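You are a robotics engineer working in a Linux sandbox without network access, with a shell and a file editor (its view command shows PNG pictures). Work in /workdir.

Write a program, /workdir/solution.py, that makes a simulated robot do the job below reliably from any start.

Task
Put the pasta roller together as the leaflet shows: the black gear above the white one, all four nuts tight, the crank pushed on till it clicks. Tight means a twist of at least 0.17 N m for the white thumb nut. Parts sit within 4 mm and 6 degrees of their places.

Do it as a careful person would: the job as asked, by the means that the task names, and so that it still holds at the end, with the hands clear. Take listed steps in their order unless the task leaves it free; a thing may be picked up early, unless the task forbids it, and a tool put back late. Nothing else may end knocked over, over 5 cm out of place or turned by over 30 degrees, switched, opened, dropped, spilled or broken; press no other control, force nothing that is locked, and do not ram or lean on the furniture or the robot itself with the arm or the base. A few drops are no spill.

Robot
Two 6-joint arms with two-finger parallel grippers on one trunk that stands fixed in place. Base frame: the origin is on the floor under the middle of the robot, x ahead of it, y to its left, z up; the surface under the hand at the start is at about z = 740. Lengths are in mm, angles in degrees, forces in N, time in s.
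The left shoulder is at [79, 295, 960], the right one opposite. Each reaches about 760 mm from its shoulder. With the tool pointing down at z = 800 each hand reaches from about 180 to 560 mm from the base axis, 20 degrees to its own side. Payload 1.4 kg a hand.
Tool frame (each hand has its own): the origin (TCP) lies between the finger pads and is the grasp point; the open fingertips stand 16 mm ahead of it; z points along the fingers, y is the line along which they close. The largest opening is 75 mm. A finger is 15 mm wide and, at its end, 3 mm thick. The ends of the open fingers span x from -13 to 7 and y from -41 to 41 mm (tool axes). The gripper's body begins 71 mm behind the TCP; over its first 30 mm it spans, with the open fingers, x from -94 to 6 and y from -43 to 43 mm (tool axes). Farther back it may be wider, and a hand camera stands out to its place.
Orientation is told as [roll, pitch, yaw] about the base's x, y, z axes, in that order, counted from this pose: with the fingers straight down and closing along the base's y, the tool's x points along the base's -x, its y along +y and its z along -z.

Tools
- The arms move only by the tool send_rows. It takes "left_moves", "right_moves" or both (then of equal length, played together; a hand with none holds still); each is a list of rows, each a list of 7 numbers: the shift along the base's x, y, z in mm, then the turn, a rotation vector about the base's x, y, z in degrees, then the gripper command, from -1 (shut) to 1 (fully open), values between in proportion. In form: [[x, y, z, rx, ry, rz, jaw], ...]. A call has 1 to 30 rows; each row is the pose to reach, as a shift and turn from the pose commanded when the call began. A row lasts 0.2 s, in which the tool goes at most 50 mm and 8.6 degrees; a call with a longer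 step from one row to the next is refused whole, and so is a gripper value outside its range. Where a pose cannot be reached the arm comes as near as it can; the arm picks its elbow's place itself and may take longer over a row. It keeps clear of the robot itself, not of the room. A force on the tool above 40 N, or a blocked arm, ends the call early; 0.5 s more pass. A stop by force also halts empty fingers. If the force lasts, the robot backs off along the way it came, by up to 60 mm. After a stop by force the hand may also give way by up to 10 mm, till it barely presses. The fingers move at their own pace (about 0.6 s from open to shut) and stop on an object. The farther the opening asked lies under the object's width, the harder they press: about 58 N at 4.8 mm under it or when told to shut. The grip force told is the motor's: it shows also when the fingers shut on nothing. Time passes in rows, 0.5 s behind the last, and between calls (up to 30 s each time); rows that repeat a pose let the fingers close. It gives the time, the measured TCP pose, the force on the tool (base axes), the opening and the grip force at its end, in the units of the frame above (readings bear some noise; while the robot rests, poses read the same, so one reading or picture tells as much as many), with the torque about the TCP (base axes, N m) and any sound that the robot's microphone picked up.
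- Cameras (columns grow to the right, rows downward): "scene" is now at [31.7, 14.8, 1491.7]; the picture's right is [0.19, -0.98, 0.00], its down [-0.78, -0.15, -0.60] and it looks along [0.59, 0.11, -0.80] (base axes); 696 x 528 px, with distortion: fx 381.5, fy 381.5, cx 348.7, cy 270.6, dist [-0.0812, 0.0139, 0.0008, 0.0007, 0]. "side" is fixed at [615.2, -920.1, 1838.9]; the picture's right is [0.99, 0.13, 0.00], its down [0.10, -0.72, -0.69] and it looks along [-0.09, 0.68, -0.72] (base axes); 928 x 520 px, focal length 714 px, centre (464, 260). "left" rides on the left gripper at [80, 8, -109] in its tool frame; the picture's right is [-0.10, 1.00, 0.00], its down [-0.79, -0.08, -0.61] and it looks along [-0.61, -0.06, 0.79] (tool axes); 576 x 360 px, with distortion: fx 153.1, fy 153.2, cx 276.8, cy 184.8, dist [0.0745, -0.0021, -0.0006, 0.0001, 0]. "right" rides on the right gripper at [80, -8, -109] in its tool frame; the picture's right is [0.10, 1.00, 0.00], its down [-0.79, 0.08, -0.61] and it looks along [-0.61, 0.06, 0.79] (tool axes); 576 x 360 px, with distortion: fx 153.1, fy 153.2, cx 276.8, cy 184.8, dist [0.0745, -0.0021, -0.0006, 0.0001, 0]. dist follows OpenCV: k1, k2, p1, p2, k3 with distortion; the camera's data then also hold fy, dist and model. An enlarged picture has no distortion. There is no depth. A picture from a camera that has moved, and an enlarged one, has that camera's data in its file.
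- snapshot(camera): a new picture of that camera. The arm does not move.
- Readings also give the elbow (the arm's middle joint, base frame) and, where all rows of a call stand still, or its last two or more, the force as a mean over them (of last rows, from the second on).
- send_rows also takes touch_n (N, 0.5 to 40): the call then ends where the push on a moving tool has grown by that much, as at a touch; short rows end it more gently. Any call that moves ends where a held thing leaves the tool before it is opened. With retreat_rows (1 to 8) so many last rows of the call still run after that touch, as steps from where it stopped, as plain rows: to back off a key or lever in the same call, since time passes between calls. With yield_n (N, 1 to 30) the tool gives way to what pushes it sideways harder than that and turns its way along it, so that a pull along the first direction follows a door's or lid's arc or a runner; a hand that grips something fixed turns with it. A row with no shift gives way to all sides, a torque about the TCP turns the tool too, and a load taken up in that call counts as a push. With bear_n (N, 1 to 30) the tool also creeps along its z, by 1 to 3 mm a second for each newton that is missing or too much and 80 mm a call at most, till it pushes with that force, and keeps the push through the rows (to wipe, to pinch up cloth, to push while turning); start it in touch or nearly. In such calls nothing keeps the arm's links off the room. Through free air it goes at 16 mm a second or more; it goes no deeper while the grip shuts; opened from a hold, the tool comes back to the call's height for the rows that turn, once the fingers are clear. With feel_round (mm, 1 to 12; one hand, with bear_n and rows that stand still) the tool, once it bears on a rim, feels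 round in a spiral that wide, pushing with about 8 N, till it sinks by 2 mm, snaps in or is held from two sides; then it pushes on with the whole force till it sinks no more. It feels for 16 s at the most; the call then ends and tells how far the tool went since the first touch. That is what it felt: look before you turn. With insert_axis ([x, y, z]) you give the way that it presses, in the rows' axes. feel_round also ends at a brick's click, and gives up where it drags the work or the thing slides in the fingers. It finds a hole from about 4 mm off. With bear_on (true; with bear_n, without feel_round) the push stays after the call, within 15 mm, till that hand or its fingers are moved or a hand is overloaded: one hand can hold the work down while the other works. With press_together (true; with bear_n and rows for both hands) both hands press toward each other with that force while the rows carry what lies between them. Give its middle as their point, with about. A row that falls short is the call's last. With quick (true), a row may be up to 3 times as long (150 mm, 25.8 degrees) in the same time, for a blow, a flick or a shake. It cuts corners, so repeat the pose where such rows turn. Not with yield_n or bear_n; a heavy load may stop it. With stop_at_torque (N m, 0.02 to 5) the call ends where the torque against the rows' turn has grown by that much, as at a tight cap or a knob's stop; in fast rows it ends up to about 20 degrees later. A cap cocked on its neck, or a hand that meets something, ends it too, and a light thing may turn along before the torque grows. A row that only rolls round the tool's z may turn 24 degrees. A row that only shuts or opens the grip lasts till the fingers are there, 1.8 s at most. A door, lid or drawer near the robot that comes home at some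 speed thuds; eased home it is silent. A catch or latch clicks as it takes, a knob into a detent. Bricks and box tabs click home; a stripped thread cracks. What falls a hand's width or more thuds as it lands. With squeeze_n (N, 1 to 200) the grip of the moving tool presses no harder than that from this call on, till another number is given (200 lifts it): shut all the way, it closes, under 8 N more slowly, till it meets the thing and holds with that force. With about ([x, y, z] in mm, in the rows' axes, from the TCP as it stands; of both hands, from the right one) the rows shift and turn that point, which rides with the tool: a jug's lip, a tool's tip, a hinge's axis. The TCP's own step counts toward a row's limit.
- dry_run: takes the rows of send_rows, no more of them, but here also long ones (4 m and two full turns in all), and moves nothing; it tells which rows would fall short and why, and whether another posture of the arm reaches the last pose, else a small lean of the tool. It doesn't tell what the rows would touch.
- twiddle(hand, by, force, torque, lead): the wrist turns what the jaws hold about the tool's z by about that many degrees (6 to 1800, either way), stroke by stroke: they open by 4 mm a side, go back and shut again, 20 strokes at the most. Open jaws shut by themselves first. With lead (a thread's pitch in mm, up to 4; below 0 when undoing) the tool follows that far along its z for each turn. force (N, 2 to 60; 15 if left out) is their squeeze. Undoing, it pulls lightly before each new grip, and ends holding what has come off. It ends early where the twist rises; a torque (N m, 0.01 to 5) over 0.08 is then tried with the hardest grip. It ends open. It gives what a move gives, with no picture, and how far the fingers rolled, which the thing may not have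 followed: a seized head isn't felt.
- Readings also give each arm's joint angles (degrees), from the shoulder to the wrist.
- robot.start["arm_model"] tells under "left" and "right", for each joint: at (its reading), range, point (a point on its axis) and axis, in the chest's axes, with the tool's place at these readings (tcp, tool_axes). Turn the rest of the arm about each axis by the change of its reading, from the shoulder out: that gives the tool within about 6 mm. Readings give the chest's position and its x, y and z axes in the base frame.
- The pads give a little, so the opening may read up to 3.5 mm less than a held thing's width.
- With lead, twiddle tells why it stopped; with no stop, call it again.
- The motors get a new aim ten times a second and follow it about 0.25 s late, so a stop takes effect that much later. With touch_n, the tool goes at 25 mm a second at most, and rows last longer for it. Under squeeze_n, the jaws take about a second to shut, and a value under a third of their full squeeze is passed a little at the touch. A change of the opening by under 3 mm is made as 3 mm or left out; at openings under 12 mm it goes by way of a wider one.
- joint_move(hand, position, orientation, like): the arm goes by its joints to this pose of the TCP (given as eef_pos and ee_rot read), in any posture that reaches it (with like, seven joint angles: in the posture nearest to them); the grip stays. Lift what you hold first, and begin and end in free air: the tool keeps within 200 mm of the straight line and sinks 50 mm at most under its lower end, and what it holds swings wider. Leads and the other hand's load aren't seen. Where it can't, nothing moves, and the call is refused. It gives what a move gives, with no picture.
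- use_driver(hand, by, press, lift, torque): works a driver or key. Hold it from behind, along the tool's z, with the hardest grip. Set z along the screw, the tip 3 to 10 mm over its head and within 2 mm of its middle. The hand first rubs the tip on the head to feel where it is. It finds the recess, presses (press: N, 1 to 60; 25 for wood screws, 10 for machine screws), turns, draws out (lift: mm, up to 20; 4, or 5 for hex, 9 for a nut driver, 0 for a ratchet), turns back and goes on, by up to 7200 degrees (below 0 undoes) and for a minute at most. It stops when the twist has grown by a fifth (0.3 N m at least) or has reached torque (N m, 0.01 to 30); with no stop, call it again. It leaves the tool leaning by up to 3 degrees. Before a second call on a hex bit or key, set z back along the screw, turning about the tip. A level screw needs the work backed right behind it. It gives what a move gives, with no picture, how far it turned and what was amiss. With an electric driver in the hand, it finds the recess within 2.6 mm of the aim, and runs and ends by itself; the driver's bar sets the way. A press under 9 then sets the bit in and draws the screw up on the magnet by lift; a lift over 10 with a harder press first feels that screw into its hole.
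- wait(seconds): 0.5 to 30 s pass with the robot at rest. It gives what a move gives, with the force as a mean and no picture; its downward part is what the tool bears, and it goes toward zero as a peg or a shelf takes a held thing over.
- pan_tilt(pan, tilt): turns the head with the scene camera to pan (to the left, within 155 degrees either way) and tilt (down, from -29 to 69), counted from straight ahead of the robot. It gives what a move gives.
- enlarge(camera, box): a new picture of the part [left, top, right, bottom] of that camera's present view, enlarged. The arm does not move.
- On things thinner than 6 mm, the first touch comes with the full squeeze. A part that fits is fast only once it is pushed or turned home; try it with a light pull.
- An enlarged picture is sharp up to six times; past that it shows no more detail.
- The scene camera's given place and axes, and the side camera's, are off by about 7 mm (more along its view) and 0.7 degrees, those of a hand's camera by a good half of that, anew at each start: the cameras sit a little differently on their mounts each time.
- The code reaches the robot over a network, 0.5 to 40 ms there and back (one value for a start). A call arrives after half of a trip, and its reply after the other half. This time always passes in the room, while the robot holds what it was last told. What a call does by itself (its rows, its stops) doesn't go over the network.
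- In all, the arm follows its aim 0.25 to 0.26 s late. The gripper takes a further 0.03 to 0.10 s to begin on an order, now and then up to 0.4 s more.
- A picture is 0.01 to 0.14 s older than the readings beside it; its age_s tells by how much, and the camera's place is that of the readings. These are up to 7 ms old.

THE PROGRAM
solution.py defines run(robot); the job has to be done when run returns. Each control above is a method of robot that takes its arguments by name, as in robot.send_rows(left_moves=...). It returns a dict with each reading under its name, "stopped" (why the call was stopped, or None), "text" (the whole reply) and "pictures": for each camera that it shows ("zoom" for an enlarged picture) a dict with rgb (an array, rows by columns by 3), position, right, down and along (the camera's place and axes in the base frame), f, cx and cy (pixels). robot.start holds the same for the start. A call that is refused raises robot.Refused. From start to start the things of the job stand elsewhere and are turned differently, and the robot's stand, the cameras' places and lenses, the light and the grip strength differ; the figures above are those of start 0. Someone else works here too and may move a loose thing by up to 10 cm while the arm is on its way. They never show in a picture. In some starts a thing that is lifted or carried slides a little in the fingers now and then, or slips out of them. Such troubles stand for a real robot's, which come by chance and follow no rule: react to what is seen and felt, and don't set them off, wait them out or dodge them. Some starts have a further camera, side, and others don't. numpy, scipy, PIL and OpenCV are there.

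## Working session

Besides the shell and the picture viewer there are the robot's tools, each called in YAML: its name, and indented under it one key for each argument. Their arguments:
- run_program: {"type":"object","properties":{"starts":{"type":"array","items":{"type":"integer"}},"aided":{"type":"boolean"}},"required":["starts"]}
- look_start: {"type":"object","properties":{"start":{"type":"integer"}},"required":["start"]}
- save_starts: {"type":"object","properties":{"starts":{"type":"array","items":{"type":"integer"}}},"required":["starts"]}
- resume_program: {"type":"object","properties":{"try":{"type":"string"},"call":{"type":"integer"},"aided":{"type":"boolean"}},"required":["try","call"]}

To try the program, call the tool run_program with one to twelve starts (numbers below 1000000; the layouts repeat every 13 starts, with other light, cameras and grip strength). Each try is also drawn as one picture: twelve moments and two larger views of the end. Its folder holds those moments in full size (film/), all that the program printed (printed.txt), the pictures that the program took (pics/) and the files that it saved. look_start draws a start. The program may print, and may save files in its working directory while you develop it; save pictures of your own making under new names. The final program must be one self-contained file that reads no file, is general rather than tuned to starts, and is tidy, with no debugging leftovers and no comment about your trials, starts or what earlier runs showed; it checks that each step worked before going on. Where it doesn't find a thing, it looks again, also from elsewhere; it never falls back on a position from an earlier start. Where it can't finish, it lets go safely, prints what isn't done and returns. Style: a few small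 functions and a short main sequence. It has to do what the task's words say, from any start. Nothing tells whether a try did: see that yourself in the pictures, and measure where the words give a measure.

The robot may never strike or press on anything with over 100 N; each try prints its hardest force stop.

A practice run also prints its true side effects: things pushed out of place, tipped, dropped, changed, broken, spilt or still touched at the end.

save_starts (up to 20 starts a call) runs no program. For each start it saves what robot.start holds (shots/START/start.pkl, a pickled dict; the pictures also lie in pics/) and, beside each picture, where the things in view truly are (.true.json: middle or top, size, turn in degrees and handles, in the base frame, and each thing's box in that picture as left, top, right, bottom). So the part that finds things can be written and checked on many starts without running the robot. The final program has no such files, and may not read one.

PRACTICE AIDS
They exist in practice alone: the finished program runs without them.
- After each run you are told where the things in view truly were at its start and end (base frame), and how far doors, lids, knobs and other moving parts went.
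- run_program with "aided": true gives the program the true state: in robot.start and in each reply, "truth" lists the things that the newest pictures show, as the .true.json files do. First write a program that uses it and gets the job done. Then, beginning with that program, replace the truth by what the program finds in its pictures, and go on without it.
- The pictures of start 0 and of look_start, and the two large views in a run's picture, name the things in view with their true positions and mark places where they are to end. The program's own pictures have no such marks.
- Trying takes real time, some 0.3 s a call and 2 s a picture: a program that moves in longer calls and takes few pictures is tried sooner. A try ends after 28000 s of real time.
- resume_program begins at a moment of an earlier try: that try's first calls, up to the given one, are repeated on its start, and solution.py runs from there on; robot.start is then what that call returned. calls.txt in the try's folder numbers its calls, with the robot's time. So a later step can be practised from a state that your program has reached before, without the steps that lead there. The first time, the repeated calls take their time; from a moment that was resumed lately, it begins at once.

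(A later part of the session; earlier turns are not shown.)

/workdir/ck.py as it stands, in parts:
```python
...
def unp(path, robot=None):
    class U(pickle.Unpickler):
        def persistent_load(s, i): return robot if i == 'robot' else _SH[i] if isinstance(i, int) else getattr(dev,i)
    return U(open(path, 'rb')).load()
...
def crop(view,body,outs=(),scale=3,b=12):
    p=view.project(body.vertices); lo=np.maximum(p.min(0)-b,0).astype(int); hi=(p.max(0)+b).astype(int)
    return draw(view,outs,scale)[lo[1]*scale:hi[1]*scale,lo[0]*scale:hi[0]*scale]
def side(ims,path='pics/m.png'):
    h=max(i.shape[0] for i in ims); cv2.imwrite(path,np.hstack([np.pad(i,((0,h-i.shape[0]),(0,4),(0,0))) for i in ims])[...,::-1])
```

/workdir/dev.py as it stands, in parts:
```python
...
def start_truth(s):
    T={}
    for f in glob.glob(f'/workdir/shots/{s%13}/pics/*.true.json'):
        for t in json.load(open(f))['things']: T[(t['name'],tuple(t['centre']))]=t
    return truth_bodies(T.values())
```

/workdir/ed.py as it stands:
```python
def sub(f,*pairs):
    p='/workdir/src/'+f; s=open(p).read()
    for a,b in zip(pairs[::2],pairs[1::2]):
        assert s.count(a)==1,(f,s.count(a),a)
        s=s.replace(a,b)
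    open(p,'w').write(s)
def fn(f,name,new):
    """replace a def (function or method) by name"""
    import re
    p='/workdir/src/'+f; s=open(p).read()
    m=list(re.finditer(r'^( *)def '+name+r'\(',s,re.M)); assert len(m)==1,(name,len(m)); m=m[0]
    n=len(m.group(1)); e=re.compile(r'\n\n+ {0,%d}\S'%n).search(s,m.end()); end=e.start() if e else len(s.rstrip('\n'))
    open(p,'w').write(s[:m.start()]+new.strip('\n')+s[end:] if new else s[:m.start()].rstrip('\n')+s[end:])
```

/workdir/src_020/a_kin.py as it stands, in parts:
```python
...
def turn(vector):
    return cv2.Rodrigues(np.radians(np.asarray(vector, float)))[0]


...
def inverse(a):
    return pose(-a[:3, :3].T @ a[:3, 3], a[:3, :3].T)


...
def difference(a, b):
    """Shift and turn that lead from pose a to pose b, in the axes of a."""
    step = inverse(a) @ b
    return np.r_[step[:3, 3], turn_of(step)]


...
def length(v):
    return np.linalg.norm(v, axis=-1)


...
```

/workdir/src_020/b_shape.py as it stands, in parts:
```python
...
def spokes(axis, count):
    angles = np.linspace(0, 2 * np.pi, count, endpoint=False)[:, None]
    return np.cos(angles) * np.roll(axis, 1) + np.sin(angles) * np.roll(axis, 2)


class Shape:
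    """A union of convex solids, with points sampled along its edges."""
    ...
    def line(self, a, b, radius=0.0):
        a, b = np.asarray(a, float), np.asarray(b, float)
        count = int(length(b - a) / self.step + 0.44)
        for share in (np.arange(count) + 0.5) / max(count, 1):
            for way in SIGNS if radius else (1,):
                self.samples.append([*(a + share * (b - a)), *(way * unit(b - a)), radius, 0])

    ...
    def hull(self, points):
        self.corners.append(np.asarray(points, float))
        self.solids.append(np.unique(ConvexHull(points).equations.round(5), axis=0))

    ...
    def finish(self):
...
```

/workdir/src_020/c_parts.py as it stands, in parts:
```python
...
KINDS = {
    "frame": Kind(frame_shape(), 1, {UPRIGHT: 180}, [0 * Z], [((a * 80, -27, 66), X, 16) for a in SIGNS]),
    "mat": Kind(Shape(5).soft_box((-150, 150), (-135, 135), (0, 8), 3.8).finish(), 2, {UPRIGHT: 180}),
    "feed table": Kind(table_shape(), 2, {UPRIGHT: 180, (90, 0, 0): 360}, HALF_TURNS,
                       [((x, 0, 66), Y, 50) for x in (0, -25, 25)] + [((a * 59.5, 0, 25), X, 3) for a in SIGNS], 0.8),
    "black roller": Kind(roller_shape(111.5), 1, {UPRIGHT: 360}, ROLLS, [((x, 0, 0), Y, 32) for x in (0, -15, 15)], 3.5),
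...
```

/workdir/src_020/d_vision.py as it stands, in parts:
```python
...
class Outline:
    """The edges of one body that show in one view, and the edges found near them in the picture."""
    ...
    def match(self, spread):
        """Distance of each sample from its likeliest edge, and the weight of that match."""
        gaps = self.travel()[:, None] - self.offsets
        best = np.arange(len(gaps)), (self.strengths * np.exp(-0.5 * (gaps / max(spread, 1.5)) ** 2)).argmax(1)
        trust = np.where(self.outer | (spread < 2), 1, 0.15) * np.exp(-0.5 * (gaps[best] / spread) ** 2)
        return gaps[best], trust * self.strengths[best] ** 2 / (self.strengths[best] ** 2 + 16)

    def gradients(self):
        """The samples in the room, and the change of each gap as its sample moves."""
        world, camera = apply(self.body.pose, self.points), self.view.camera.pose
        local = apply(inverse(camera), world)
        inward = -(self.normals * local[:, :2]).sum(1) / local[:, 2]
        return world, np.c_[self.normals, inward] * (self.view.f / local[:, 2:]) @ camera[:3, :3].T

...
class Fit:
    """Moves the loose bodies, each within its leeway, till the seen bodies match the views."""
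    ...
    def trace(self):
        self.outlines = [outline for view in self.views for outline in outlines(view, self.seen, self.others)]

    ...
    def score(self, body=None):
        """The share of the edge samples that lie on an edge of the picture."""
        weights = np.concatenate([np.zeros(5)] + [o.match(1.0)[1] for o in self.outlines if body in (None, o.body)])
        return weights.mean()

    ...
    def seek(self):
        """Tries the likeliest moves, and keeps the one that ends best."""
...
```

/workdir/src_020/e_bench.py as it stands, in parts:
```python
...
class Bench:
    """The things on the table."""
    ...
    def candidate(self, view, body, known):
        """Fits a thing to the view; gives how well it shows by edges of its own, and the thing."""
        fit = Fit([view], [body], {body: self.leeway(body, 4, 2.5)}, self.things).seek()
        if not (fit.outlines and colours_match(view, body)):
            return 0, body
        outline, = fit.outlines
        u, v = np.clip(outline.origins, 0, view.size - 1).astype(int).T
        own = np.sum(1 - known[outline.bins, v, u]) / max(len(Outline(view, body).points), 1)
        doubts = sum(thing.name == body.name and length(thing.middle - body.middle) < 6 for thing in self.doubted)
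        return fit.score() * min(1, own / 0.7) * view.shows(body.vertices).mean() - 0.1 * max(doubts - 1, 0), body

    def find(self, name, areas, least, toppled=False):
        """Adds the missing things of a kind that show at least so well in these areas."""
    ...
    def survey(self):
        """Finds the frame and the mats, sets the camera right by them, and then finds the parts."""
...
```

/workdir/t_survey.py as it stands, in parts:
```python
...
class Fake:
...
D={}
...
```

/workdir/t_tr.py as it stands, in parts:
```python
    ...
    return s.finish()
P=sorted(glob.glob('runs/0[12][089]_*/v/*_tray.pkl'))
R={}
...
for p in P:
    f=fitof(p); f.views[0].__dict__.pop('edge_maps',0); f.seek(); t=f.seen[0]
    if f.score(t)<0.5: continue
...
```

```bash
cd /workdir && grep -E "^(59[0-9]) " runs/020_start25/log.txt | cut -c1-260; echo; grep -E "^(49[0-9]|50[0-9]) " runs/020_start24/log.txt | cut -c1-260; echo; ./lg 20 26 690 700
```

```text
590 1138s   go r 3 [368.  14. 885.] err [ 1.3 -1.3 -0.6] dq [-0.28  0.1  -0.04  0.    0.09 -0.05] sd [ 1. -0.  1. -1. -1.  1.] w 34.8 F [1. 1. 0.] M 0.02
591 1139s   grip r 0 23.0 43.8
592 1142s   go r 12 [369.  13. 886.] err [ 0.2  0.7 -2. ] dq [ 0.18  0.14  0.18 -0.38 -0.33 -0.28] sd [-1. -1.  1. -1. -1. -1.] w 23.0 F [3. 4. 3.] M 0.07
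593 1143s   grip r 35 34.8 0.0
594 1146s   go r 12 [368.  14. 885.] err [-7.9 24.1 -1.4] dq [ 0.95 -0.16  0.11 -3.2   4.92 -0.02] sd [-0. -1.  1. -1.  0.  1.] w 34.8 F [-2.  4.  1.] M -0.11
595 1148s   grip r 0 0.0 43.9
595 1148s SETBACK the fingers missed the nut
598 1151s   go l 6 [ 221.  461. 1010.] err [ 0.4 -0.3 -1.2] dq [-0.18 -0.18  0.4  -0.42  0.2   0.41] sd [-1. -1.  1. -1.  1. -1.] w 34.6 F [2. 2. 1.] M 0.01

490 943s   go l 12 [309. 164. 885.] err [-0.1 -1.8 -3. ] dq [ 0.46  0.7  -0.3  -0.35 -1.3   1.36] sd [-1. -1.  1. -1. -1. -1.] w 22.8 F [ 3. -3.  3.] M 0.06
491 944s   grip l 35 35.0 0.1
492 947s   go l 12 [310. 166. 885.] err [ 0.1  2.3 -2.4] dq [ 0.04 -0.32  0.87 -0.64  0.54  1.96] sd [-1. -1.  1. -1.  1.  1.] w 35.0 F [2. 0. 0.] M -0.08
493 948s   grip l 0 22.8 41.0
494 951s   go l 12 [309. 164. 885.] err [ 0.1 -1.5 -3.3] dq [ 0.62  0.98 -0.57 -0.22 -1.42  2.09] sd [-1. -1.  1. -1. -1. -1.] w 22.8 F [ 1. -1.  2.] M 0.09
495 952s   grip l 35 35.0 0.0
496 955s   go l 12 [310. 166. 885.] err [ 0.2  1.9 -1.7] dq [-0.01 -0.29  0.66 -0.46  0.54  1.71] sd [-1. -1.  1. -1.  1.  1.] w 35.0 F [ 2. -1. -0.] M -0.04
497 956s   grip l 0 22.8 42.5
498 960s TEXT send_rows stopped in row 10 (left hand): the held thing left the tool; the commanded pose is now the measured one
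498 960s SETBACK stopped in row 10 (left hand): the held thing left the tool; the commanded pose is now the measured one
499 961s   grip l 0 0.0 26.6
499 961s TWIST 6 0.02 -49.9 -49.8 0.0
500 961s   go l 1 [313. 147. 884.] err [ 1.2 -1.  -0.7] dq [ 0.03  0.28 -0.2  -0.19 -0.12  0.02] sd [-1. -1.  1. -1. -1. -1.] w 0.0 F [ 1. -1.  0.] M 0.03
500 961s TWIST 12 0.03 -55.4 -55.8 0.0
501 962s   go l 1 [313. 147. 884.] err [ 0.9 -0.8 -0.5] dq [ 0.04  0.13 -0.04 -0.31 -0.09  0.26] sd [-1. -1.  1. -1.  1. -1.] w 0.0 F [ 4. -4.  0.] M 0.02
501 962s TWIST 18 0.02 -60.7 -61.4 0.0
502 963s   go l 1 [313. 147. 884.] err [ 0.3 -0.8 -0.7] dq [-0.07 -0.12  0.31 -0.59 -0.04  0.13] sd [-1. -1.  1. -0.  1. -1.] w 0.0 F [ 3. -2.  1.] M 0.07
502 963s TWIST 24 0.07 -66.5 -67.0 0.0
503 964s   go l 1 [313. 147. 884.] err [-0.1 -0.3 -0.7] dq [-0.01  0.1   0.04 -0.15 -0.07  0.17] sd [-1. -1.  1.  1.  1. -1.] w 0.0 F [-0. -1.  1.] M 0.08
505 965s   grip l 35 35.0 0.0
506 968s   go l 12 [310. 166. 885.] err [-1.   4.7 -1.3] dq [ 0.95 -0.25  0.62 -0.2  -0.09 -0.95] sd [-1. -1.  1. -1.  1.  1.] w 35.0 F [2. 1. 2.] M -0.05
507 970s   grip l 0 22.4 42.2
508 971s TEXT send_rows stopped in row 3 (left hand): the torque grew by the amount asked; the commanded pose is now the measured one
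508 971s SETBACK stopped in row 3 (left hand): the torque grew by the amount asked; the commanded pose is now the measured one
509 971s   grip l 0 22.4 40.7
509 971s TWIST 6 -0.16 105.9 105.8 22.4

690 1330s fit right nut f592 score 0.61/0.67 [-0.81 -0.11 0.62 0.09 -0.05 -0.01] [0.11 -1.44 0 0 -0 0.15]
691 1333s go r 8 [513 -92 770] err [-2.7 -1.1 -4.5] w 42.5 F [-1 -0 1] M 0.04
692 1335s go r 8 [515 -91 773] err [-4.8 -1.6 -5.7] w 42.5 F [-5 -2 1] M 0.01
693 1337s go r 8 [518 -90 775] err [-0.3 0.3 -0.9] w 42.5 F [-5 -2 2] M 0.0
694 1338s grip r 0 22.8 58.3
695 1345s go r 30 [311 7 914] err [-0.3 0.4 -1.2] w 22.8 F [4 5 1] M -0.01
697 1346s fit right frame f384 score 0.82/0.69 [-0.5 -0.29 -1.52 0.27 0.3 0.04] [0.04 -0.32 -0 0 0 0.01]
697 1346s GAP [-0.05 0.04 14.69] [-0.14 -0.42 1.5]
697 1346s fit right nut f384 score 0.78/0.78 [-0.08 -0.52 -0.98 2.74 0.37 -0.02]
697 1346s fit right nut f384 score 0.79/0.79 [-0.01 -0.93 -1.64 2.87 0.3 -0.03]
698 1350s go r 13 [309 6 905] err [-0.4 -0.9 -4] w 22.8 F [3 2 2] M 0.04
698 1350s GAP [0.99 -0.6 0.73] [-0.16 -0.34 1.42]
699 1351s go r 5 [310 7 897] err [-0.7 -1.4 3.3] w 22.8 F [1 1 6] M 0.02
699 1351s GAP [0.89 -0.5 0.28] [-0.17 -0.46 1.53]
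700 1354s go r 9 [310 8 898] err [-1.9 -1.9 2] w 22.8 F [-2 -2 8] M 0.05
700 1354s GAP [-0.01 -1.01 -0.04] [-0.22 -0.38 1.73]
```

```bash
cd /workdir && sed -n '590,600p' runs/020_start25/calls.txt | cut -c1-600
```

```text
590 1137.5 s send_rows
591 1138.9 s send_rows
592 1141.8 s send_rows
593 1143.2 s send_rows
594 1146.1 s send_rows
595 1147.6 s send_rows
596 1148.7 s wait
597 1149.4 s joint_move
598 1151.1 s send_rows
599 1152.1 s wait
600 1152.9 s joint_move
```

```bash
cd /workdir && cat ck.py && (python t_survey.py 0 2 > /tmp/s0_old.txt 2>&1 & python t_survey.py 1 2 > /tmp/s1_old.txt 2>&1; wait) ; cat /tmp/s0_old.txt /tmp/s1_old.txt | sort -n | cut -c1-200
```

```text
from dev import *
import dev
_SH = [k.shape for k in KINDS.values()] + FINGERS + [PALM, MOTOR, CAMERA_MOUNT] + [b.shape for b in FURNITURE]
def unp(path, robot=None):
    class U(pickle.Unpickler):
        def persistent_load(s, i): return robot if i == 'robot' else _SH[i] if isinstance(i, int) else getattr(dev,i)
    return U(open(path, 'rb')).load()
def pic(path):
    d=json.load(open(path+'.json')); d['rgb']=cv2.imread(path+'.png')[...,::-1]; return d
def fitof(path):
    views,seen,others,loose,st=unp(path); C=np.linalg.inv(st)
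    return Fit(views,seen,{b:C[6*i:6*i+6,6*i:6*i+6] for i,b in enumerate(loose)},others[len(seen):])
def crop(view,body,outs=(),scale=3,b=12):
    p=view.project(body.vertices); lo=np.maximum(p.min(0)-b,0).astype(int); hi=(p.max(0)+b).astype(int)
    return draw(view,outs,scale)[lo[1]*scale:hi[1]*scale,lo[0]*scale:hi[0]*scale]
def side(ims,path='pics/m.png'):
    h=max(i.shape[0] for i in ims); cv2.imwrite(path,np.hstack([np.pad(i,((0,h-i.shape[0]),(0,4),(0,0))) for i in ims])[...,::-1])
2 36s | fra 76/39#6 M[6, 20] mat 78/65#9 fee 76/53#1 bla 81/47#0 whi 74/60#4 tra 91/43#0 cra 74/40#0 bri 87/59#1 blo 76/39#3 nut 77/35#3
3 36s | fra 78/39#6 M[12, 6] mat 77/64#12 fee 75/52#1 bla 79/53#2 whi 73/54#1 tra 94/40#0 cra 71/24#0 bri 87/55#1 blo 75/33#3 nut 79/47#3
4 49s | fra 78/38#6 M[10, 20] mat 76/61#9 fee 72/45#1 bla 79/47#0 whi 69/58#1 tra 92/53#0 cra 69/47#0 bri 86/58#1 blo 75/39#3 nut 78/47#3
5 37s | fra 71/40#6 M[11, 22] mat 79/71#12 fee 77/64#1 bla 80/48#0 whi 74/56#3 tra 95/46#0 cra 74/29#0 bri 85/59#1 blo 78/38#3 nut 78/45#3
6 43s | fra 77/42#6 M[8, 20] mat 78/66#11 fee 79/50#1 bla 79/51#0 whi 78/53#2 tra 84/42#0 cra 75/38#0 bri 87/57#1 blo 78/37#3 nut 83/40#3
7 43s | fra 69/39#6 M[13, 18] mat 74/60#8 fee 72/44#1 bla 74/43#1 whi 65/52#1 tra 92/50#0 cra 70/42#0 bri 81/52#1 blo 70/38#3 nut 76/49#3
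8 40s | fra 78/36#6 M[9, 73] mat 73/60#11 fee 72/55#1 bla 73/45#2 whi 77/49#0 tra 93/38#0 cra 74/43#0 bri 82/48#1 blo 76/38#3 nut 82/43#3
9 37s | fra 74/37#6 M[10, 21] mat 78/68#9 fee 74/47#1 bla 75/37#1 whi 79/57#0 tra 70/40#0 cra 77/26#0 bri 83/49#1 blo 74/36#3 nut 86/38#3
10 50s | fra 68/40#6 M[10, 19] mat 76/59#11 fee 72/49#2 bla 60/44#2 whi 71/44#6 tra 81/53#0 cra 73/45#0 bri 83/54#1 blo 67/33#3 nut 84/45#3
11 41s | fra 68/36#6 M[19, 7] mat 76/68#11 fee 72/49#1 bla 73/46#1 whi 73/50#1 tra 87/56#0 cra 72/24#0 bri 79/48#1 blo 71/57#3 nut 77/39#3
12 41s | fra 77/40#6 M[13, 19] mat 78/66#11 fee 77/64#1 bla 78/48#1 whi 74/50#1 tra 92/51#0 cra 74/42#0 bri 86/60#1 blo 74/32#3 nut 80/43#3
13 40s | fra 80/37#6 M[15, 19] mat 77/64#10 fee 75/61#1 bla 79/41#2 whi 72/49#0 tra 93/44#0 cra 75/44#0 bri 85/51#1 blo 76/38#3 nut 81/46#3
14 41s | fra 63/39#6 M[13, 22] mat 79/68#8 fee 76/46#1 bla 78/42#1 whi 73/44#1 tra 87/59#0 cra 73/27#0 bri 84/51#1 blo 75/53#3 nut 79/40#3
15 52s | fra 73/35#6 M[7, 21] mat 77/61#11 fee 68/57#1 bla 63/36#0 whi 76/51#0 tra 67/56#0 cra 77/47#0 bri 74/57#1 blo 69/55#3 nut 84/48#3
17 36s | fra 78/39#6 M[12, 22] mat 78/61#10 fee 72/46#1 bla 81/49#0 whi 74/49#1 tra 93/45#0 cra 72/25#0 bri 86/52#1 blo 76/38#3 nut 75/36#3
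18 52s | fra 75/39#6 M[24, 8] mat 79/64#10 fee 75/58#2 bla 69/38#1 whi 72/54#0 tra 88/51#0 cra 77/43#0 bri 75/54#1 blo 76/58#3 nut 84/48#3
19 40s | fra 66/39#6 M[12, 21] mat 79/65#9 fee 77/46#1 bla 80/48#0 whi 71/64#0 tra 83/42#0 cra 74/47#0 bri 84/45#1 blo 75/38#3 nut 78/35#3
21 51s | fra 71/36#6 M[15, 20] mat 76/61#10 fee 72/60#1 bla 63/35#3 whi 77/39#0 tra 80/54#0 cra 76/43#0 bri 70/59#3 blo 69/44#3 nut 84/48#3
22 35s | fra 74/36#6 M[12, 20] mat 76/62#9 fee 74/59#1 bla 76/41#2 whi 76/44#1 tra 88/36#0 cra 77/42#0 bri 82/38#1 blo 75/33#3 nut 83/42#3
23 45s | fra 65/39#6 M[26, 11] mat 79/61#10 fee 72/52#1 bla 69/43#2 whi 73/49#5 tra 90/58#0 cra 73/44#0 bri 78/55#1 blo 72/55#3 nut 86/48#3
24 30s tray crank block nut | fra 72/35#6 M[8, 16] mat 73/59#11 fee 75/38#1 bla 71/0#2 whi 76/53#1 tra 0/57#-1 cra 0/45#-1 bri 80/0#1 blo 0/55#-1 nut 0/39#-1
25 34s tray crank block nut | fra 73/40#6 M[12, 20] mat 77/66#9 fee 73/42#1 bla 75/0#1 whi 73/49#1 tra 0/39#-1 cra 0/33#-1 bri 85/0#1 blo 0/40#-1 nut 0/36#-1
26 39s tray crank block nut | fra 72/35#6 M[15, 20] mat 74/64#10 fee 71/40#2 bla 63/0#2 whi 72/55#0 tra 0/58#-1 cra 0/44#-1 bri 70/59#4 blo 0/59#-1 nut 0/47#-1
29 66s feed table black roller white roller tray | fra 61/37#6 M[13, 4] mat 75/63#10 fee 0/54#-1 bla 0/41#-1 whi 0/45#-1 tra 0/56#-1 cra 76/52#0 bri 68/46#37 blo 64/46#4 nut 84/0#3
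```

```bash
cd /workdir && python - <<'E'
from ed import *
fn('c_parts.py','tray_shape','''
def tray_shape():
    """The wall's cut gives how far out and how high: the rim's two edges, the middle of the rounded foot, and the rest."""
    s, cut = Shape(2), ((2.7, 20), (5.35, 20), (3.35, 2), (5.35, 2), (4.77, 0.58), (3.35, 0), (2.7, 3))
    cuts = [[np.sign(spoke) * (49.85, 17.8, 0) + out * spoke + z * Z for out, z in cut] for spoke in spokes(Z, 12) @ turn(15 * Z)]
    for before, after in zip(cuts, cuts[1:] + cuts[:1]):
        s.hull(before + after)
        for a, b, radius in zip(before, after, (0, 0, 2)):
            s.line(a, b, radius)
    s.hull(list(product((-50, 50), (-18, 18), (0, 3))))
    return s.finish()
''')
E
cat dev.py | head -40; (python t_survey.py 0 2 > /tmp/s0.txt 2>&1 & python t_survey.py 1 2 > /tmp/s1.txt 2>&1; wait) ; cat /tmp/s0.txt /tmp/s1.txt | sort -n | grep -oE "^[0-9]+ |tra [0-9]+/[0-9]+#[-0-9]+( WRONG)?" | paste - - | tr '\n' ';'
```

```text
import pickle,glob,time,json,os,sys
for f in sorted(glob.glob('/workdir/src/[a-y]_*.py')): exec(compile(open(f).read(),f,'exec'))
from mont import montage
np.set_printoptions(precision=2,suppress=True,linewidth=170)
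def rd(r,h): return pose(r[h+'_eef_pos'], Rotation.from_euler('xyz',r[h+'_ee_rot'],degrees=True).as_matrix()@DOWN)
def load(n,s='*'): return pickle.load(open(glob.glob(f'/workdir/runs/{n:03d}_start{s}/log.pkl')[0],'rb'))
def draw(view,outs,scale=1):
    im=cv2.resize(view.image.astype(np.uint8),None,fx=scale,fy=scale,interpolation=cv2.INTER_CUBIC)
    for o in outs:
        if o.view is not view or not len(o.points): continue
        o.search(4); g,w=o.match(1.0)
        for p,k in zip(o.pixels(),w):
            cv2.circle(im,tuple(np.round(((p+0.5)*scale-0.5)*16).astype(int)),int(10*max(1,scale*.8)),(0,255,0) if k>0.4 else (255,0,255),-1,cv2.LINE_AA,4)
    return im
def truth_bodies(things):
    out=[]
    for t in things:
        n=t['name']; c=np.array(t['centre']); y=t['yaw']
        k=[k for k,w in (('frame','frame'),('tray','tray'),('feed table','feed'),('block','block'),('white roller','white-g'),('black roller','black-g'),('bridge','bridge'),('nut','nut'),('crank','crank')) if w in n][0]
        if 'roller' in k: T=pose(c,turn((y-90)*Z))@pose([5 if k[0]=='w' else -4,0,0])
        else: T=pose([c[0],c[1],t['foot_top_z'][0]],turn(y*Z))
        out.append(Body(KINDS[k].shape,T,name=k))
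    return out
def start_truth(s):
    T={}
    for f in glob.glob(f'/workdir/shots/{s%13}/pics/*.true.json'):
        for t in json.load(open(f))['things']: T[(t['name'],tuple(t['centre']))]=t
    return truth_bodies(T.values())
2 	tra 84/42#0;3 	tra 83/34#0;4 	tra 78/51#0;5 	tra 88/36#0;6 	tra 76/36#0;7 	tra 79/51#0;8 	tra 0/59#-1;9 	tra 0/56#-1;10 	tra 62/41#0;11 	tra 64/32#0;12 	tra 83/41#0;13 	tra 78/44#0;14 	tra 74/31#0;15 	tra 65/42#0;17 	tra 84/51#0;18 	tra 67/36#0;19 	tra 77/37#0;21 	tra 65/34#0;22 	tra 62/39#0;23 	tra 72/37#0;24 	tra 0/44#-1;25 	tra 0/37#-1;26 	tra 0/39#-1;29 	tra 62/26#0;
```

```bash
cd /workdir && cat > t_tr2.py <<'E'
from t_survey import *
ims=[]
for n in (8,9,22,29):
    S.clear(); b=Bench(Fake(D[n]))
    with suppress(Setback): b.survey()
    s,x,v=max(S['tray'],key=lambda c:c[0]); print(n,s,x.middle)
    ims.append(crop(v,x,[Outline(v,x,b.things)],3))
side(ims)
E
python t_tr2.py
```

```text
8 0.5914879928660713 [ 593.51 -131.55  758.  ]
9 0.5686726997364026 [ 591.04 -119.25  758.01]
22 0.6248908718140532 [ 590.11 -120.78  758.01]
29 0.6252021832316638 [ 612.49 -111.95  757.98]
```

View /workdir/pics/m.png

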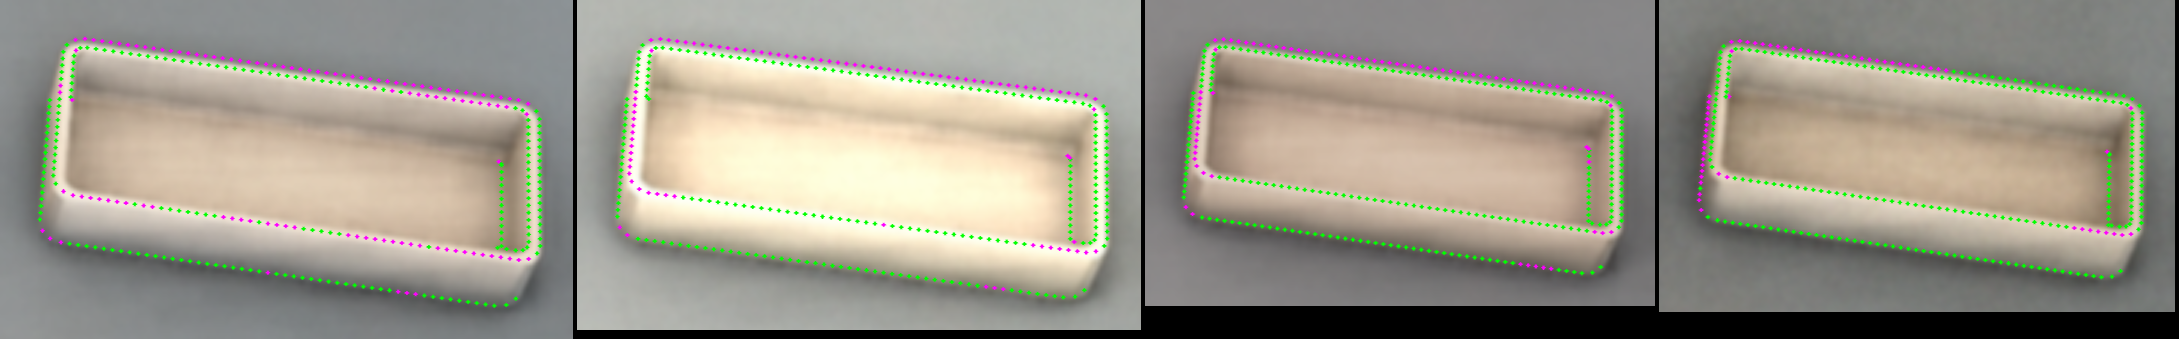

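```bash
cd /workdir && cat > t_tr3.py <<'E'
from t_survey import *
def shape(r,half=False):
    s, cut = Shape(2), ((2.7, 20), (5.35, 20), (5.35-r, r), (5.35, r), (5.35-.29*r, .29*r), (5.35-r, 0), (2.7, 3))
    cuts = [[np.sign(spoke) * (49.85, 17.8, 0) + out * spoke + z * Z for out, z in cut] for spoke in spokes(Z, 12) @ turn(15 * Z)]
    for before, after in zip(cuts, cuts[1:] + cuts[:1]):
        s.hull(before + after)
        for a, b, radius in zip(before, after, (0, 0, r)):
            s.line(a, b, radius)
    s.hull(list(product((-50, 50), (-18, 18), (0, 3))))
    return s.finish()
SH={r:shape(r) for r in (2,3,4,5)}
class Done(Exception): pass
def comp(self,areas,*a): self.areas=areas
Bench.complete=comp
for n in sorted(D)[int(sys.argv[1])::2]:
    if n in (24,25,26): continue
    b=Bench(Fake(D[n])); b.survey(); out=[]
    T=[t for t in start_truth(n) if t.name=='tray'][0]
    for r,s in SH.items():
        S.clear(); KINDS['tray']=KINDS['tray']._replace(shape=s); b.find('tray',b.areas,2)
        c=S['tray']; out.append('%d/%d'%(100*max([s for s,x,v in c if length(x.middle-T.middle)<25],default=0),100*max([s for s,x,v in c if length(x.middle-T.middle)>25],default=0)))
    print(n,*out)
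E
(python t_tr3.py 0 > /tmp/s0.txt 2>&1 & python t_tr3.py 1 > /tmp/s1.txt 2>&1; wait) ; cat /tmp/s0.txt /tmp/s1.txt | sort -n
```

```text
2 84/53 81/53 78/58 76/51
3 83/60 79/56 78/56 76/57
4 78/51 75/53 75/55 75/54
5 88/58 86/53 83/54 80/54
6 76/52 75/59 74/59 77/59
7 79/55 79/58 78/58 78/58
8 59/51 83/54 88/52 91/53
9 56/59 54/58 67/59 73/58
10 62/59 62/56 82/56 85/56
11 64/55 56/52 79/53 84/54
12 83/56 81/59 79/58 79/58
13 78/55 75/58 76/58 76/57
14 74/56 73/56 72/59 74/58
15 65/60 62/55 68/54 82/51
17 84/51 81/55 80/57 78/56
18 67/59 64/56 79/58 88/58
19 77/61 75/59 72/59 70/57
21 65/54 62/55 71/56 86/56
22 62/61 73/58 82/58 84/58
23 72/48 65/57 76/58 86/57
29 62/26 59/39 61/36 70/36
```

```bash
cd /workdir && cat > t_tr4.py <<'E'
from ck import *
def shape(r):
    s, cut = Shape(2), ((2.7, 20), (5.35, 20), (5.35-r, r), (5.35, r), (5.35-.29*r, .29*r), (5.35-r, 0), (2.7, 3))
    cuts = [[np.sign(spoke) * (49.85, 17.8, 0) + out * spoke + z * Z for out, z in cut] for spoke in spokes(Z, 12) @ turn(15 * Z)]
    for before, after in zip(cuts, cuts[1:] + cuts[:1]):
        s.hull(before + after)
        for a, b, radius in zip(before, after, (0, 0, r) if r else (0,0)):
            s.line(a, b, radius)
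    s.hull(list(product((-50, 50), (-18, 18), (0, 3))))
    return s.finish()
P=sorted(glob.glob('runs/0[12][089]_*/v/*_tray.pkl'))
SH={r:shape(r) for r in (0,2,4,5)}
for p in P:
    out=[]
    for r,s in SH.items():
        views,seen,others,loose,st=unp(p); C=np.linalg.inv(st); seen[0].shape=s; views[0].__dict__.pop('edge_maps',0)
        f=Fit(views,seen,{b:C[6*i:6*i+6,6*i:6*i+6] for i,b in enumerate(loose)},others[len(seen):]).seek(); t=seen[0]
        rel=inverse(views[0].camera.pose)@t.pose
        if r==0: ref=rel
        out.append('%.2f %s'%(f.score(t),'' if r==0 else difference(ref,rel)[:3].round(1)))
    print(p[5:-9].replace('start','').replace('/v/',':'),t.carrier is not None,*out)
E
python t_tr4.py
```

```text
018_13:100 False 0.82  0.79 [ 0.  -0.4 -0.2] 0.77 [-0.3  0.9  0.5] 0.70 [ 0.  -0.5 -0.2]
018_13:104 False 0.75  0.70 [-0.7 -0.   0.2] 0.69 [-1.3 -0.   0.3] 0.70 [-1.5 -0.   0.3]
018_13:110 True 0.57  0.58 [ 0.4 -0.1 -0.3] 0.59 [-0.3  0.1  0.2] 0.56 [-0.6  0.1  0.4]
018_13:124 True 0.86  0.86 [-0.  0.  0.] 0.86 [ 0. -0. -0.] 0.86 [-0.1 -0.   0. ]
018_13:91 False 0.85  0.81 [-0.2  0.6  0.4] 0.85 [-0.2  0.4  0.2] 0.76 [-0.3  0.9  0.5]
018_14:85 False 0.66  0.77 [ 1.3 -1.1 -1. ] 0.81 [ 1.3 -1.5 -1.2] 0.75 [ 1.2 -0.9 -0.9]
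018_14:94 False 0.78  0.70 [-0.1  0.2  0.1] 0.73 [-0.4  0.9  0.5] 0.66 [-0.  -0.5 -0.2]
018_14:98 False 0.17  0.16 [ 0.9 -0.1 -0.4] 0.16 [ 0.3 -0.  -0. ] 0.16 [-0.2  0.   0.1]
018_17:105 True 0.59  0.59 [ 0.5 -0.  -0.3] 0.61 [-0.2  0.   0.2] 0.59 [-0.5  0.1  0.3]
018_17:119 True 0.85  0.84 [-0. -0.  0.] 0.85 [ 0. -0. -0.] 0.85 [-0.1 -0.   0. ]
018_17:84 False 0.85  0.79 [-0.1 -0.1 -0.1] 0.87 [-0.  -0.1 -0.1] 0.86 [-0.  -0.1 -0.1]
018_17:95 False 0.86  0.77 [ 0. -0.  0.] 0.84 [-0.1 -0.1 -0.1] 0.83 [-0.2 -0.1 -0.2]
018_17:99 False 0.73  0.70 [-0.4  0.   0.2] 0.68 [ 1.9 -0.  -0.3] 0.68 [ 1.9 -0.  -0.3]
018_18:115 False 0.85  0.33 [-0.1  6.3 -6.4] 0.41 [-1.2  6.8 -6.5] 0.41 [-1.4  6.1 -6.8]
018_18:121 False 0.84  0.68 [-11.2  -3.3  -3.3] 0.51 [-14.8   3.5  -3. ] 0.51 [-12.5  -2.9  -4. ]
018_18:124 False 0.84  0.62 [ 0.1 -2.5 -2.8] 0.52 [-1.4 -4.4 -3.7] 0.45 [ 2.9 -3.7 -2. ]
018_18:130 False 0.84  0.58 [-5.3 -3.5 -3.2] 0.67 [-5.6 -5.3 -3.7] 0.64 [-6.5 -5.8 -4. ]
018_18:133 False 0.83  0.69 [-1.7 -5.2 -3. ] 0.56 [-1.  -3.4 -3.1] 0.56 [-1.1 -3.9 -3.3]
018_18:139 False 0.13  0.42 [  4.  -14.8   1.9] 0.48 [  5.8 -14.8   1.8] 0.48 [  6.  -15.    1.7]
018_18:84 False 0.26  0.19 [-0.  -0.1 -0. ] 0.20 [-0.  -0.1 -0. ] 0.20 [-0.  -0.1 -0. ]
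018_18:99 False 0.16  0.28 [ 1.6 -0.8 -0.6] 0.33 [ 2.2  3.1 -0.6] 0.34 [ 2.3  2.8 -0.8]
018_19:110 True 0.85  0.85 [-0.  0.  0.] 0.85 [ 0. -0. -0.] 0.86 [-0.1  0.   0.1]
018_19:75 False 0.79  0.76 [-0.1 -0.  -0. ] 0.80 [-0.  0.  0.] 0.81 [ 0.  0. -0.]
018_19:86 False 0.88  0.85 [0.1 0.  0.1] 0.88 [0.1 0.  0.1] 0.88 [0.1 0.  0.1]
018_19:90 False 0.74  0.72 [-0.4  0.   0.2] 0.67 [-0.9  0.   0.4] 0.68 [-1.3  0.   0.4]
018_19:96 True 0.65  0.64 [ 0.5 -0.1 -0.4] 0.67 [-0.2  0.   0.1] 0.65 [-0.5  0.1  0.3]
018_21:104 True 0.74  0.73 [-0.7 -0.1  0.6] 0.70 [-0.8 -0.  -0.2] 0.71 [-0.9 -0.1 -0.2]
018_21:72 False 0.69  0.67 [ 1.5 -2.5 -1.5] 0.80 [ 1.2 -1.4 -1. ] 0.77 [ 1.1 -0.8 -0.7]
018_21:81 False 0.83  0.80 [ 0.  -0.3 -0.1] 0.78 [-0.4  1.   0.6] 0.65 [-0.4  1.5  0.8]
018_21:84 False 0.73  0.79 [ 0.8 -0.   0.3] 0.76 [ 2.6  0.  -0.3] 0.77 [ 2.4  0.  -0.2]
018_21:90 True 0.55  0.55 [ 0.9  0.2 -0.6] 0.58 [ 0.1  0.  -0.1] 0.58 [-0.3 -0.   0.2]
018_22:106 True 0.84  0.84 [ 0. -0. -0.] 0.84 [ 0.1 -0.  -0.1] 0.84 [-0.2  0.   0.2]
018_22:73 False 0.80  0.76 [-0.1 -0.2 -0.2] 0.83 [-0.1 -0.2 -0.2] 0.83 [-0.1 -0.1 -0.2]
018_22:83 False 0.87  0.83 [0. 0. 0.] 0.88 [ 0.  -0.1 -0.1] 0.88 [ 0.  -0.1 -0.1]
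018_22:87 False 0.76  0.74 [-0.4  0.   0.2] 0.72 [ 2.4  0.  -0.1] 0.73 [ 2.3  0.  -0.1]
018_22:92 True 0.58  0.59 [-0.1  0.1  0.1] 0.60 [-1.4 -0.1 -0.4] 0.59 [-1.7 -0.  -0.1]
018_23:108 True 0.84  0.84 [-0. -0.  0.] 0.84 [-0.  0.  0.] 0.85 [-0. -0.  0.]
018_23:73 False 0.84  0.80 [ 0.  0. -0.] 0.86 [ 0. -0.  0.] 0.86 [ 0. -0.  0.]
018_23:84 False 0.87  0.83 [0.  0.1 0.1] 0.89 [0. 0. 0.] 0.89 [0. 0. 0.]
018_23:88 False 0.77  0.70 [-1.3  0.   0.1] 0.75 [-0.1  0.   0. ] 0.72 [ 2.1  0.  -0.2]
018_23:94 True 0.64  0.65 [ 0.4 -0.1 -0.3] 0.66 [-0.2  0.   0.1] 0.64 [-0.5  0.1  0.3]
019_14:108 False 0.91  0.85 [-0.9  0.1 -0.2] 0.85 [ 1.1 -0.1  0. ] 0.86 [ 1.2 -0.1 -0. ]
019_14:74 False 0.65  0.72 [ 1.7 -1.5 -1.2] 0.78 [ 1.8 -2.1 -1.5] 0.71 [ 1.6 -1.4 -1.2]
019_14:83 False 0.78  0.74 [ 0.1 -0.5 -0.3] 0.72 [-0.3  0.8  0.4] 0.66 [-0.  -0.6 -0.2]
019_14:87 False 0.65  0.66 [ 2.2 -0.  -0. ] 0.72 [ 8.9 -0.  -0.2] 0.72 [ 8.6 -0.  -0.2]
019_14:93 True 0.62  0.57 [ 0.7 -0.  -0.1] 0.64 [ 0.2 -0.  -0.1] 0.64 [-0.4  0.   0.2]
019_15:101 False 0.69  0.69 [ 0.4 -0.   0.1] 0.70 [ 0.2 -0.   0.2] 0.66 [-2.3 -0.   0.2]
019_15:106 True 0.49  0.51 [ 0.7 -0.1 -0.5] 0.52 [-0.3  0.1  0.2] 0.50 [-0.6  0.1  0.4]
019_15:121 False 0.84  0.84 [ 0.  0. -0.] 0.84 [-0.1 -0.   0.1] 0.83 [-0.3  0.   0.2]
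019_15:87 False 0.78  0.76 [-0.3 -0.  -0.1] 0.80 [-0.2  0.  -0. ] 0.80 [-0.2  0.  -0. ]
019_15:97 False 0.83  0.80 [ 0.  0. -0.] 0.85 [ 0.1 -0.   0. ] 0.85 [ 0.1 -0.   0. ]
019_18:102 True 0.51  0.51 [ 1.  -0.3 -0.9] 0.53 [-0.3  0.   0.2] 0.51 [-0.7  0.1  0.5]
019_18:124 False 0.82  0.82 [-0.3  0.   0.2] 0.79 [-0.7  0.1  0.6] 0.77 [-0.7  0.  -0.1]
019_18:84 False 0.78  0.69 [ 0.2 -1.  -0.4] 0.82 [ 0.1 -0.1 -0.1] 0.78 [-0.1  0.4  0.2]
019_18:93 False 0.86  0.82 [ 0.  -0.4 -0.2] 0.80 [-0.4  1.1  0.7] 0.73 [ 0.  -0.5 -0.3]
019_18:97 False 0.68  0.61 [-1.   0.   0.1] 0.62 [-1.8  0.   0.2] 0.65 [ 2.1  0.  -0.2]
020_24:108 False 0.89  0.89 [-0.  0.  0.] 0.89 [-0. -0.  0.] 0.90 [-0.1  0.   0.1]
020_24:73 False 0.80  0.79 [0. 0. 0.] 0.83 [0.1 0.  0. ] 0.83 [0.1 0.  0. ]
020_24:83 False 0.79  0.76 [0.  0.  0.1] 0.82 [ 0.1 -0.   0. ] 0.82 [ 0.1 -0.   0. ]
020_24:87 False 0.69  0.61 [-1.3  0.   0. ] 0.63 [-1.8  0.   0.1] 0.66 [-0.1  0.  -0. ]
020_24:93 True 0.63  0.63 [ 0.6 -0.  -0.3] 0.65 [-0.2  0.   0.1] 0.63 [-0.5  0.   0.3]
020_25:111 False 0.89  0.89 [-0.  0.  0.] 0.88 [-0.  0.  0.] 0.89 [-0. -0.  0.]
020_25:76 False 0.73  0.75 [0.2 0.3 0.1] 0.79 [ 0.2 -0.2 -0.1] 0.74 [0.1 0.4 0.1]
020_25:85 False 0.83  0.75 [-0.3  0.3  0.2] 0.75 [-0.6  1.2  0.7] 0.75 [ 2.5 -3.  -1.9]
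020_25:89 False 0.77  0.72 [-0.6 -0.   0.2] 0.73 [ 2.2  0.  -0.1] 0.74 [ 2.  0. -0.]
020_25:96 True 0.64  0.64 [ 0.5 -0.1 -0.3] 0.65 [-0.3  0.   0.2] 0.64 [-0.6  0.1  0.4]
020_26:116 False 0.84  0.83 [-0.4  0.   0.3] 0.79 [-0.7  0.   0.1] 0.79 [-0.7 -0.  -0.3]
020_26:74 False 0.79  0.72 [ 0.3 -1.  -0.5] 0.83 [ 0.2 -0.1 -0.1] 0.76 [0.1 0.5 0.2]
020_26:84 False 0.83  0.81 [-0.1 -0.1 -0. ] 0.77 [-0.5  1.3  0.7] 0.72 [-0.1 -0.3 -0.1]
020_26:88 False 0.72  0.66 [-0.9  0.   0.1] 0.67 [-1.5  0.   0.1] 0.68 [-1.8  0.   0.1]
020_26:94 True 0.45  0.53 [ 2.3 -0.2 -0.5] 0.53 [ 1.1 -0.   0.3] 0.51 [0.7 0.1 0.6]
020_29:100 False 0.35  0.36 [ 3.1  0.2 -2.9] 0.36 [ 4.4  0.6 -3.7] 0.36 [ 4.8  0.6 -4. ]
020_29:128 False 0.30  0.33 [5.8 0.2 3.3] 0.36 [6.7 0.3 2.6] 0.36 [6.7 0.3 2.6]
020_29:156 False 0.68  0.65 [-0.1 -0.1 -0.1] 0.74 [ 0. -0. -0.] 0.73 [ 0.1 -0.  -0. ]
020_29:167 False 0.81  0.80 [-0.  -0.  -0.1] 0.83 [-0.  -0.1 -0.1] 0.83 [-0.  -0.1 -0.1]
020_29:171 False 0.06  0.06 [-0.1  0.  -0. ] 0.06 [-0. -0.  0.] 0.06 [-0.1 -0.  -0. ]
020_29:188 False 0.77  0.69 [-1.8  0.  -0.6] 0.72 [-1.9  0.  -0.6] 0.73 [-1.8  0.  -0.6]
020_29:194 True 0.62  0.64 [-0.2  0.  -0.1] 0.63 [ 0.6 -0.1  0.4] 0.59 [ 0.9 -0.1  0.5]
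020_29:209 False 0.86  0.86 [ 0. -0.  0.] 0.86 [-0.  0. -0.] 0.86 [-0.  0. -0.]
```

```bash
cd /workdir && python - <<'E'
from ed import *
sub('c_parts.py','(3.35, 2), (5.35, 2), (4.77, 0.58), (3.35, 0), (2.7, 3))','(1.35, 4), (5.35, 4), (4.2, 1.15), (1.35, 0), (2.7, 3))','(0, 0, 2))','(0, 0, 4))')
sub('d_vision.py','''    def gradients(self):''','''    def support(self):
        """The share of the samples that lie on an edge of the picture, where lengthwise and crosswise count alike."""
        matched = self.normals.T * self.match(1.0)[1] @ self.normals
        return np.trace(np.linalg.solve(self.normals.T @ self.normals + 2 * np.eye(2), matched)) / 2

    def gradients(self):''')
sub('e_bench.py','return fit.score() * min(1, own','return outline.support() * min(1, own')
E
(python t_survey.py 0 2 > /tmp/s0.txt 2>&1 & python t_survey.py 1 2 > /tmp/s1.txt 2>&1; wait) ; cat /tmp/s0.txt /tmp/s1.txt | sort -n | cut -c1-200
```

```text
Still running in the background as job /tmp/bash_jobs.1000/3f85035b9eac (pid 9001).
```

```bash
cat /tmp/bash_jobs.1000/3f85035b9eac/stdout
```

```text
2 51s | fra 77/40#6 M[21, 6] mat 80/66#9 fee 76/54#1 bla 74/44#0 whi 69/51#4 tra 77/44#0 cra 74/49#0 bri 86/48#1 blo 75/42#3 nut 77/47#3
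3 51s | fra 79/39#6 M[13, 5] mat 77/64#12 fee 75/59#1 bla 73/53#2 whi 69/53#1 tra 79/46#0 cra 71/44#0 bri 86/42#1 blo 73/43#3 nut 80/48#3
4 50s | fra 79/38#6 M[10, 23] mat 79/62#9 fee 72/44#1 bla 73/43#0 whi 65/45#1 tra 76/44#0 cra 70/44#0 bri 85/46#1 blo 74/40#3 nut 79/47#3
5 41s | fra 73/39#6 M[10, 22] mat 81/72#12 fee 76/65#1 bla 73/47#0 whi 70/46#3 tra 86/44#0 cra 73/30#0 bri 84/43#1 blo 77/37#3 nut 79/45#3
6 41s | fra 77/42#6 M[7, 21] mat 81/67#11 fee 79/49#1 bla 72/51#0 whi 72/40#2 tra 79/39#0 cra 75/39#0 bri 86/47#1 blo 78/38#3 nut 84/40#3
7 52s | fra 70/39#6 M[12, 19] mat 78/61#8 fee 72/45#1 bla 69/39#1 whi 62/50#3 tra 81/47#0 cra 69/45#0 bri 79/44#1 blo 70/40#3 nut 77/49#3
8 46s | fra 79/36#6 M[9, 77] mat 77/61#11 fee 72/55#1 bla 68/40#2 whi 72/44#1 tra 89/38#0 cra 74/44#0 bri 80/46#1 blo 77/37#3 nut 83/44#3
9 36s | fra 75/38#6 M[22, 10] mat 80/69#9 fee 74/47#1 bla 71/34#1 whi 75/47#0 tra 71/46#0 cra 77/27#0 bri 81/45#1 blo 74/37#3 nut 87/39#3
10 56s black roller | fra 68/39#6 M[22, 10] mat 78/59#11 fee 73/51#2 bla 0/57#-1 whi 66/43#6 tra 84/44#0 cra 74/41#0 bri 82/45#1 blo 64/37#3 nut 85/45#3
11 42s | fra 68/37#6 M[20, 7] mat 76/69#11 fee 72/49#1 bla 70/42#1 whi 70/47#1 tra 80/37#0 cra 72/28#0 bri 77/40#1 blo 68/46#3 nut 78/39#3
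12 52s | fra 77/41#6 M[13, 21] mat 80/67#11 fee 77/66#1 bla 71/47#1 whi 69/45#1 tra 81/49#0 cra 74/45#0 bri 84/49#1 blo 74/39#3 nut 81/47#3
13 49s | fra 80/38#6 M[14, 21] mat 80/65#10 fee 76/61#1 bla 74/40#2 whi 69/44#0 tra 78/47#0 cra 75/49#0 bri 83/49#1 blo 76/41#3 nut 81/51#3
14 40s | fra 64/39#6 M[12, 23] mat 81/69#8 fee 75/49#1 bla 74/40#1 whi 70/41#1 tra 73/36#0 cra 73/31#0 bri 83/44#1 blo 75/45#3 nut 80/40#3
15 51s | fra 73/37#6 M[21, 7] mat 78/62#11 fee 68/58#1 bla 61/40#0 whi 72/38#0 tra 74/34#0 cra 76/43#0 bri 75/48#1 blo 65/45#3 nut 84/48#3
17 38s | fra 79/39#6 M[12, 25] mat 81/62#10 fee 72/49#1 bla 76/48#0 whi 70/45#1 tra 80/41#0 cra 72/26#0 bri 85/43#1 blo 75/37#3 nut 76/37#3
18 60s | fra 74/39#6 M[24, 8] mat 80/65#10 fee 74/59#2 bla 65/41#1 whi 69/44#0 tra 83/47#0 cra 77/43#0 bri 75/45#1 blo 74/45#3 nut 85/52#3
19 49s | fra 66/40#6 M[12, 22] mat 81/66#9 fee 77/53#1 bla 75/50#0 whi 68/48#0 tra 72/49#0 cra 73/46#0 bri 82/43#1 blo 74/42#3 nut 78/45#3
21 52s | fra 71/38#6 M[14, 20] mat 79/61#10 fee 72/61#1 bla 62/39#3 whi 74/39#0 tra 75/39#0 cra 75/41#0 bri 72/50#3 blo 67/33#3 nut 84/48#3
22 37s | fra 75/36#6 M[11, 21] mat 80/63#9 fee 74/60#1 bla 71/38#2 whi 71/43#1 tra 81/37#0 cra 76/40#0 bri 81/46#1 blo 75/34#3 nut 83/42#3
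23 49s | fra 65/39#6 M[28, 11] mat 80/62#10 fee 72/52#1 bla 66/47#2 whi 70/48#5 tra 80/36#0 cra 73/43#0 bri 76/48#1 blo 70/43#3 nut 86/48#3
24 38s tray crank block nut | fra 72/36#6 M[8, 17] mat 76/60#11 fee 75/36#1 bla 64/0#2 whi 70/41#2 tra 0/39#-1 cra 0/44#-1 bri 78/44#1 blo 0/45#-1 nut 0/46#-1
25 43s tray crank block nut | fra 73/41#6 M[12, 21] mat 79/66#9 fee 73/41#1 bla 70/0#1 whi 69/35#1 tra 0/45#-1 cra 0/46#-1 bri 82/45#1 blo 0/38#-1 nut 0/51#-1
26 47s tray crank block nut | fra 72/37#6 M[15, 21] mat 77/64#10 fee 71/40#2 bla 61/0#2 whi 68/47#0 tra 0/49#-1 cra 0/44#-1 bri 72/50#6 blo 0/48#-1 nut 0/47#-1
29 61s feed table black roller white roller | fra 61/37#6 M[14, 4] mat 76/64#10 fee 0/54#-1 bla 0/47#-1 whi 0/47#-1 tra 65/30#0 cra 75/50#0 bri 70/48#37 blo 61/50#4 nut 85/0#3
```

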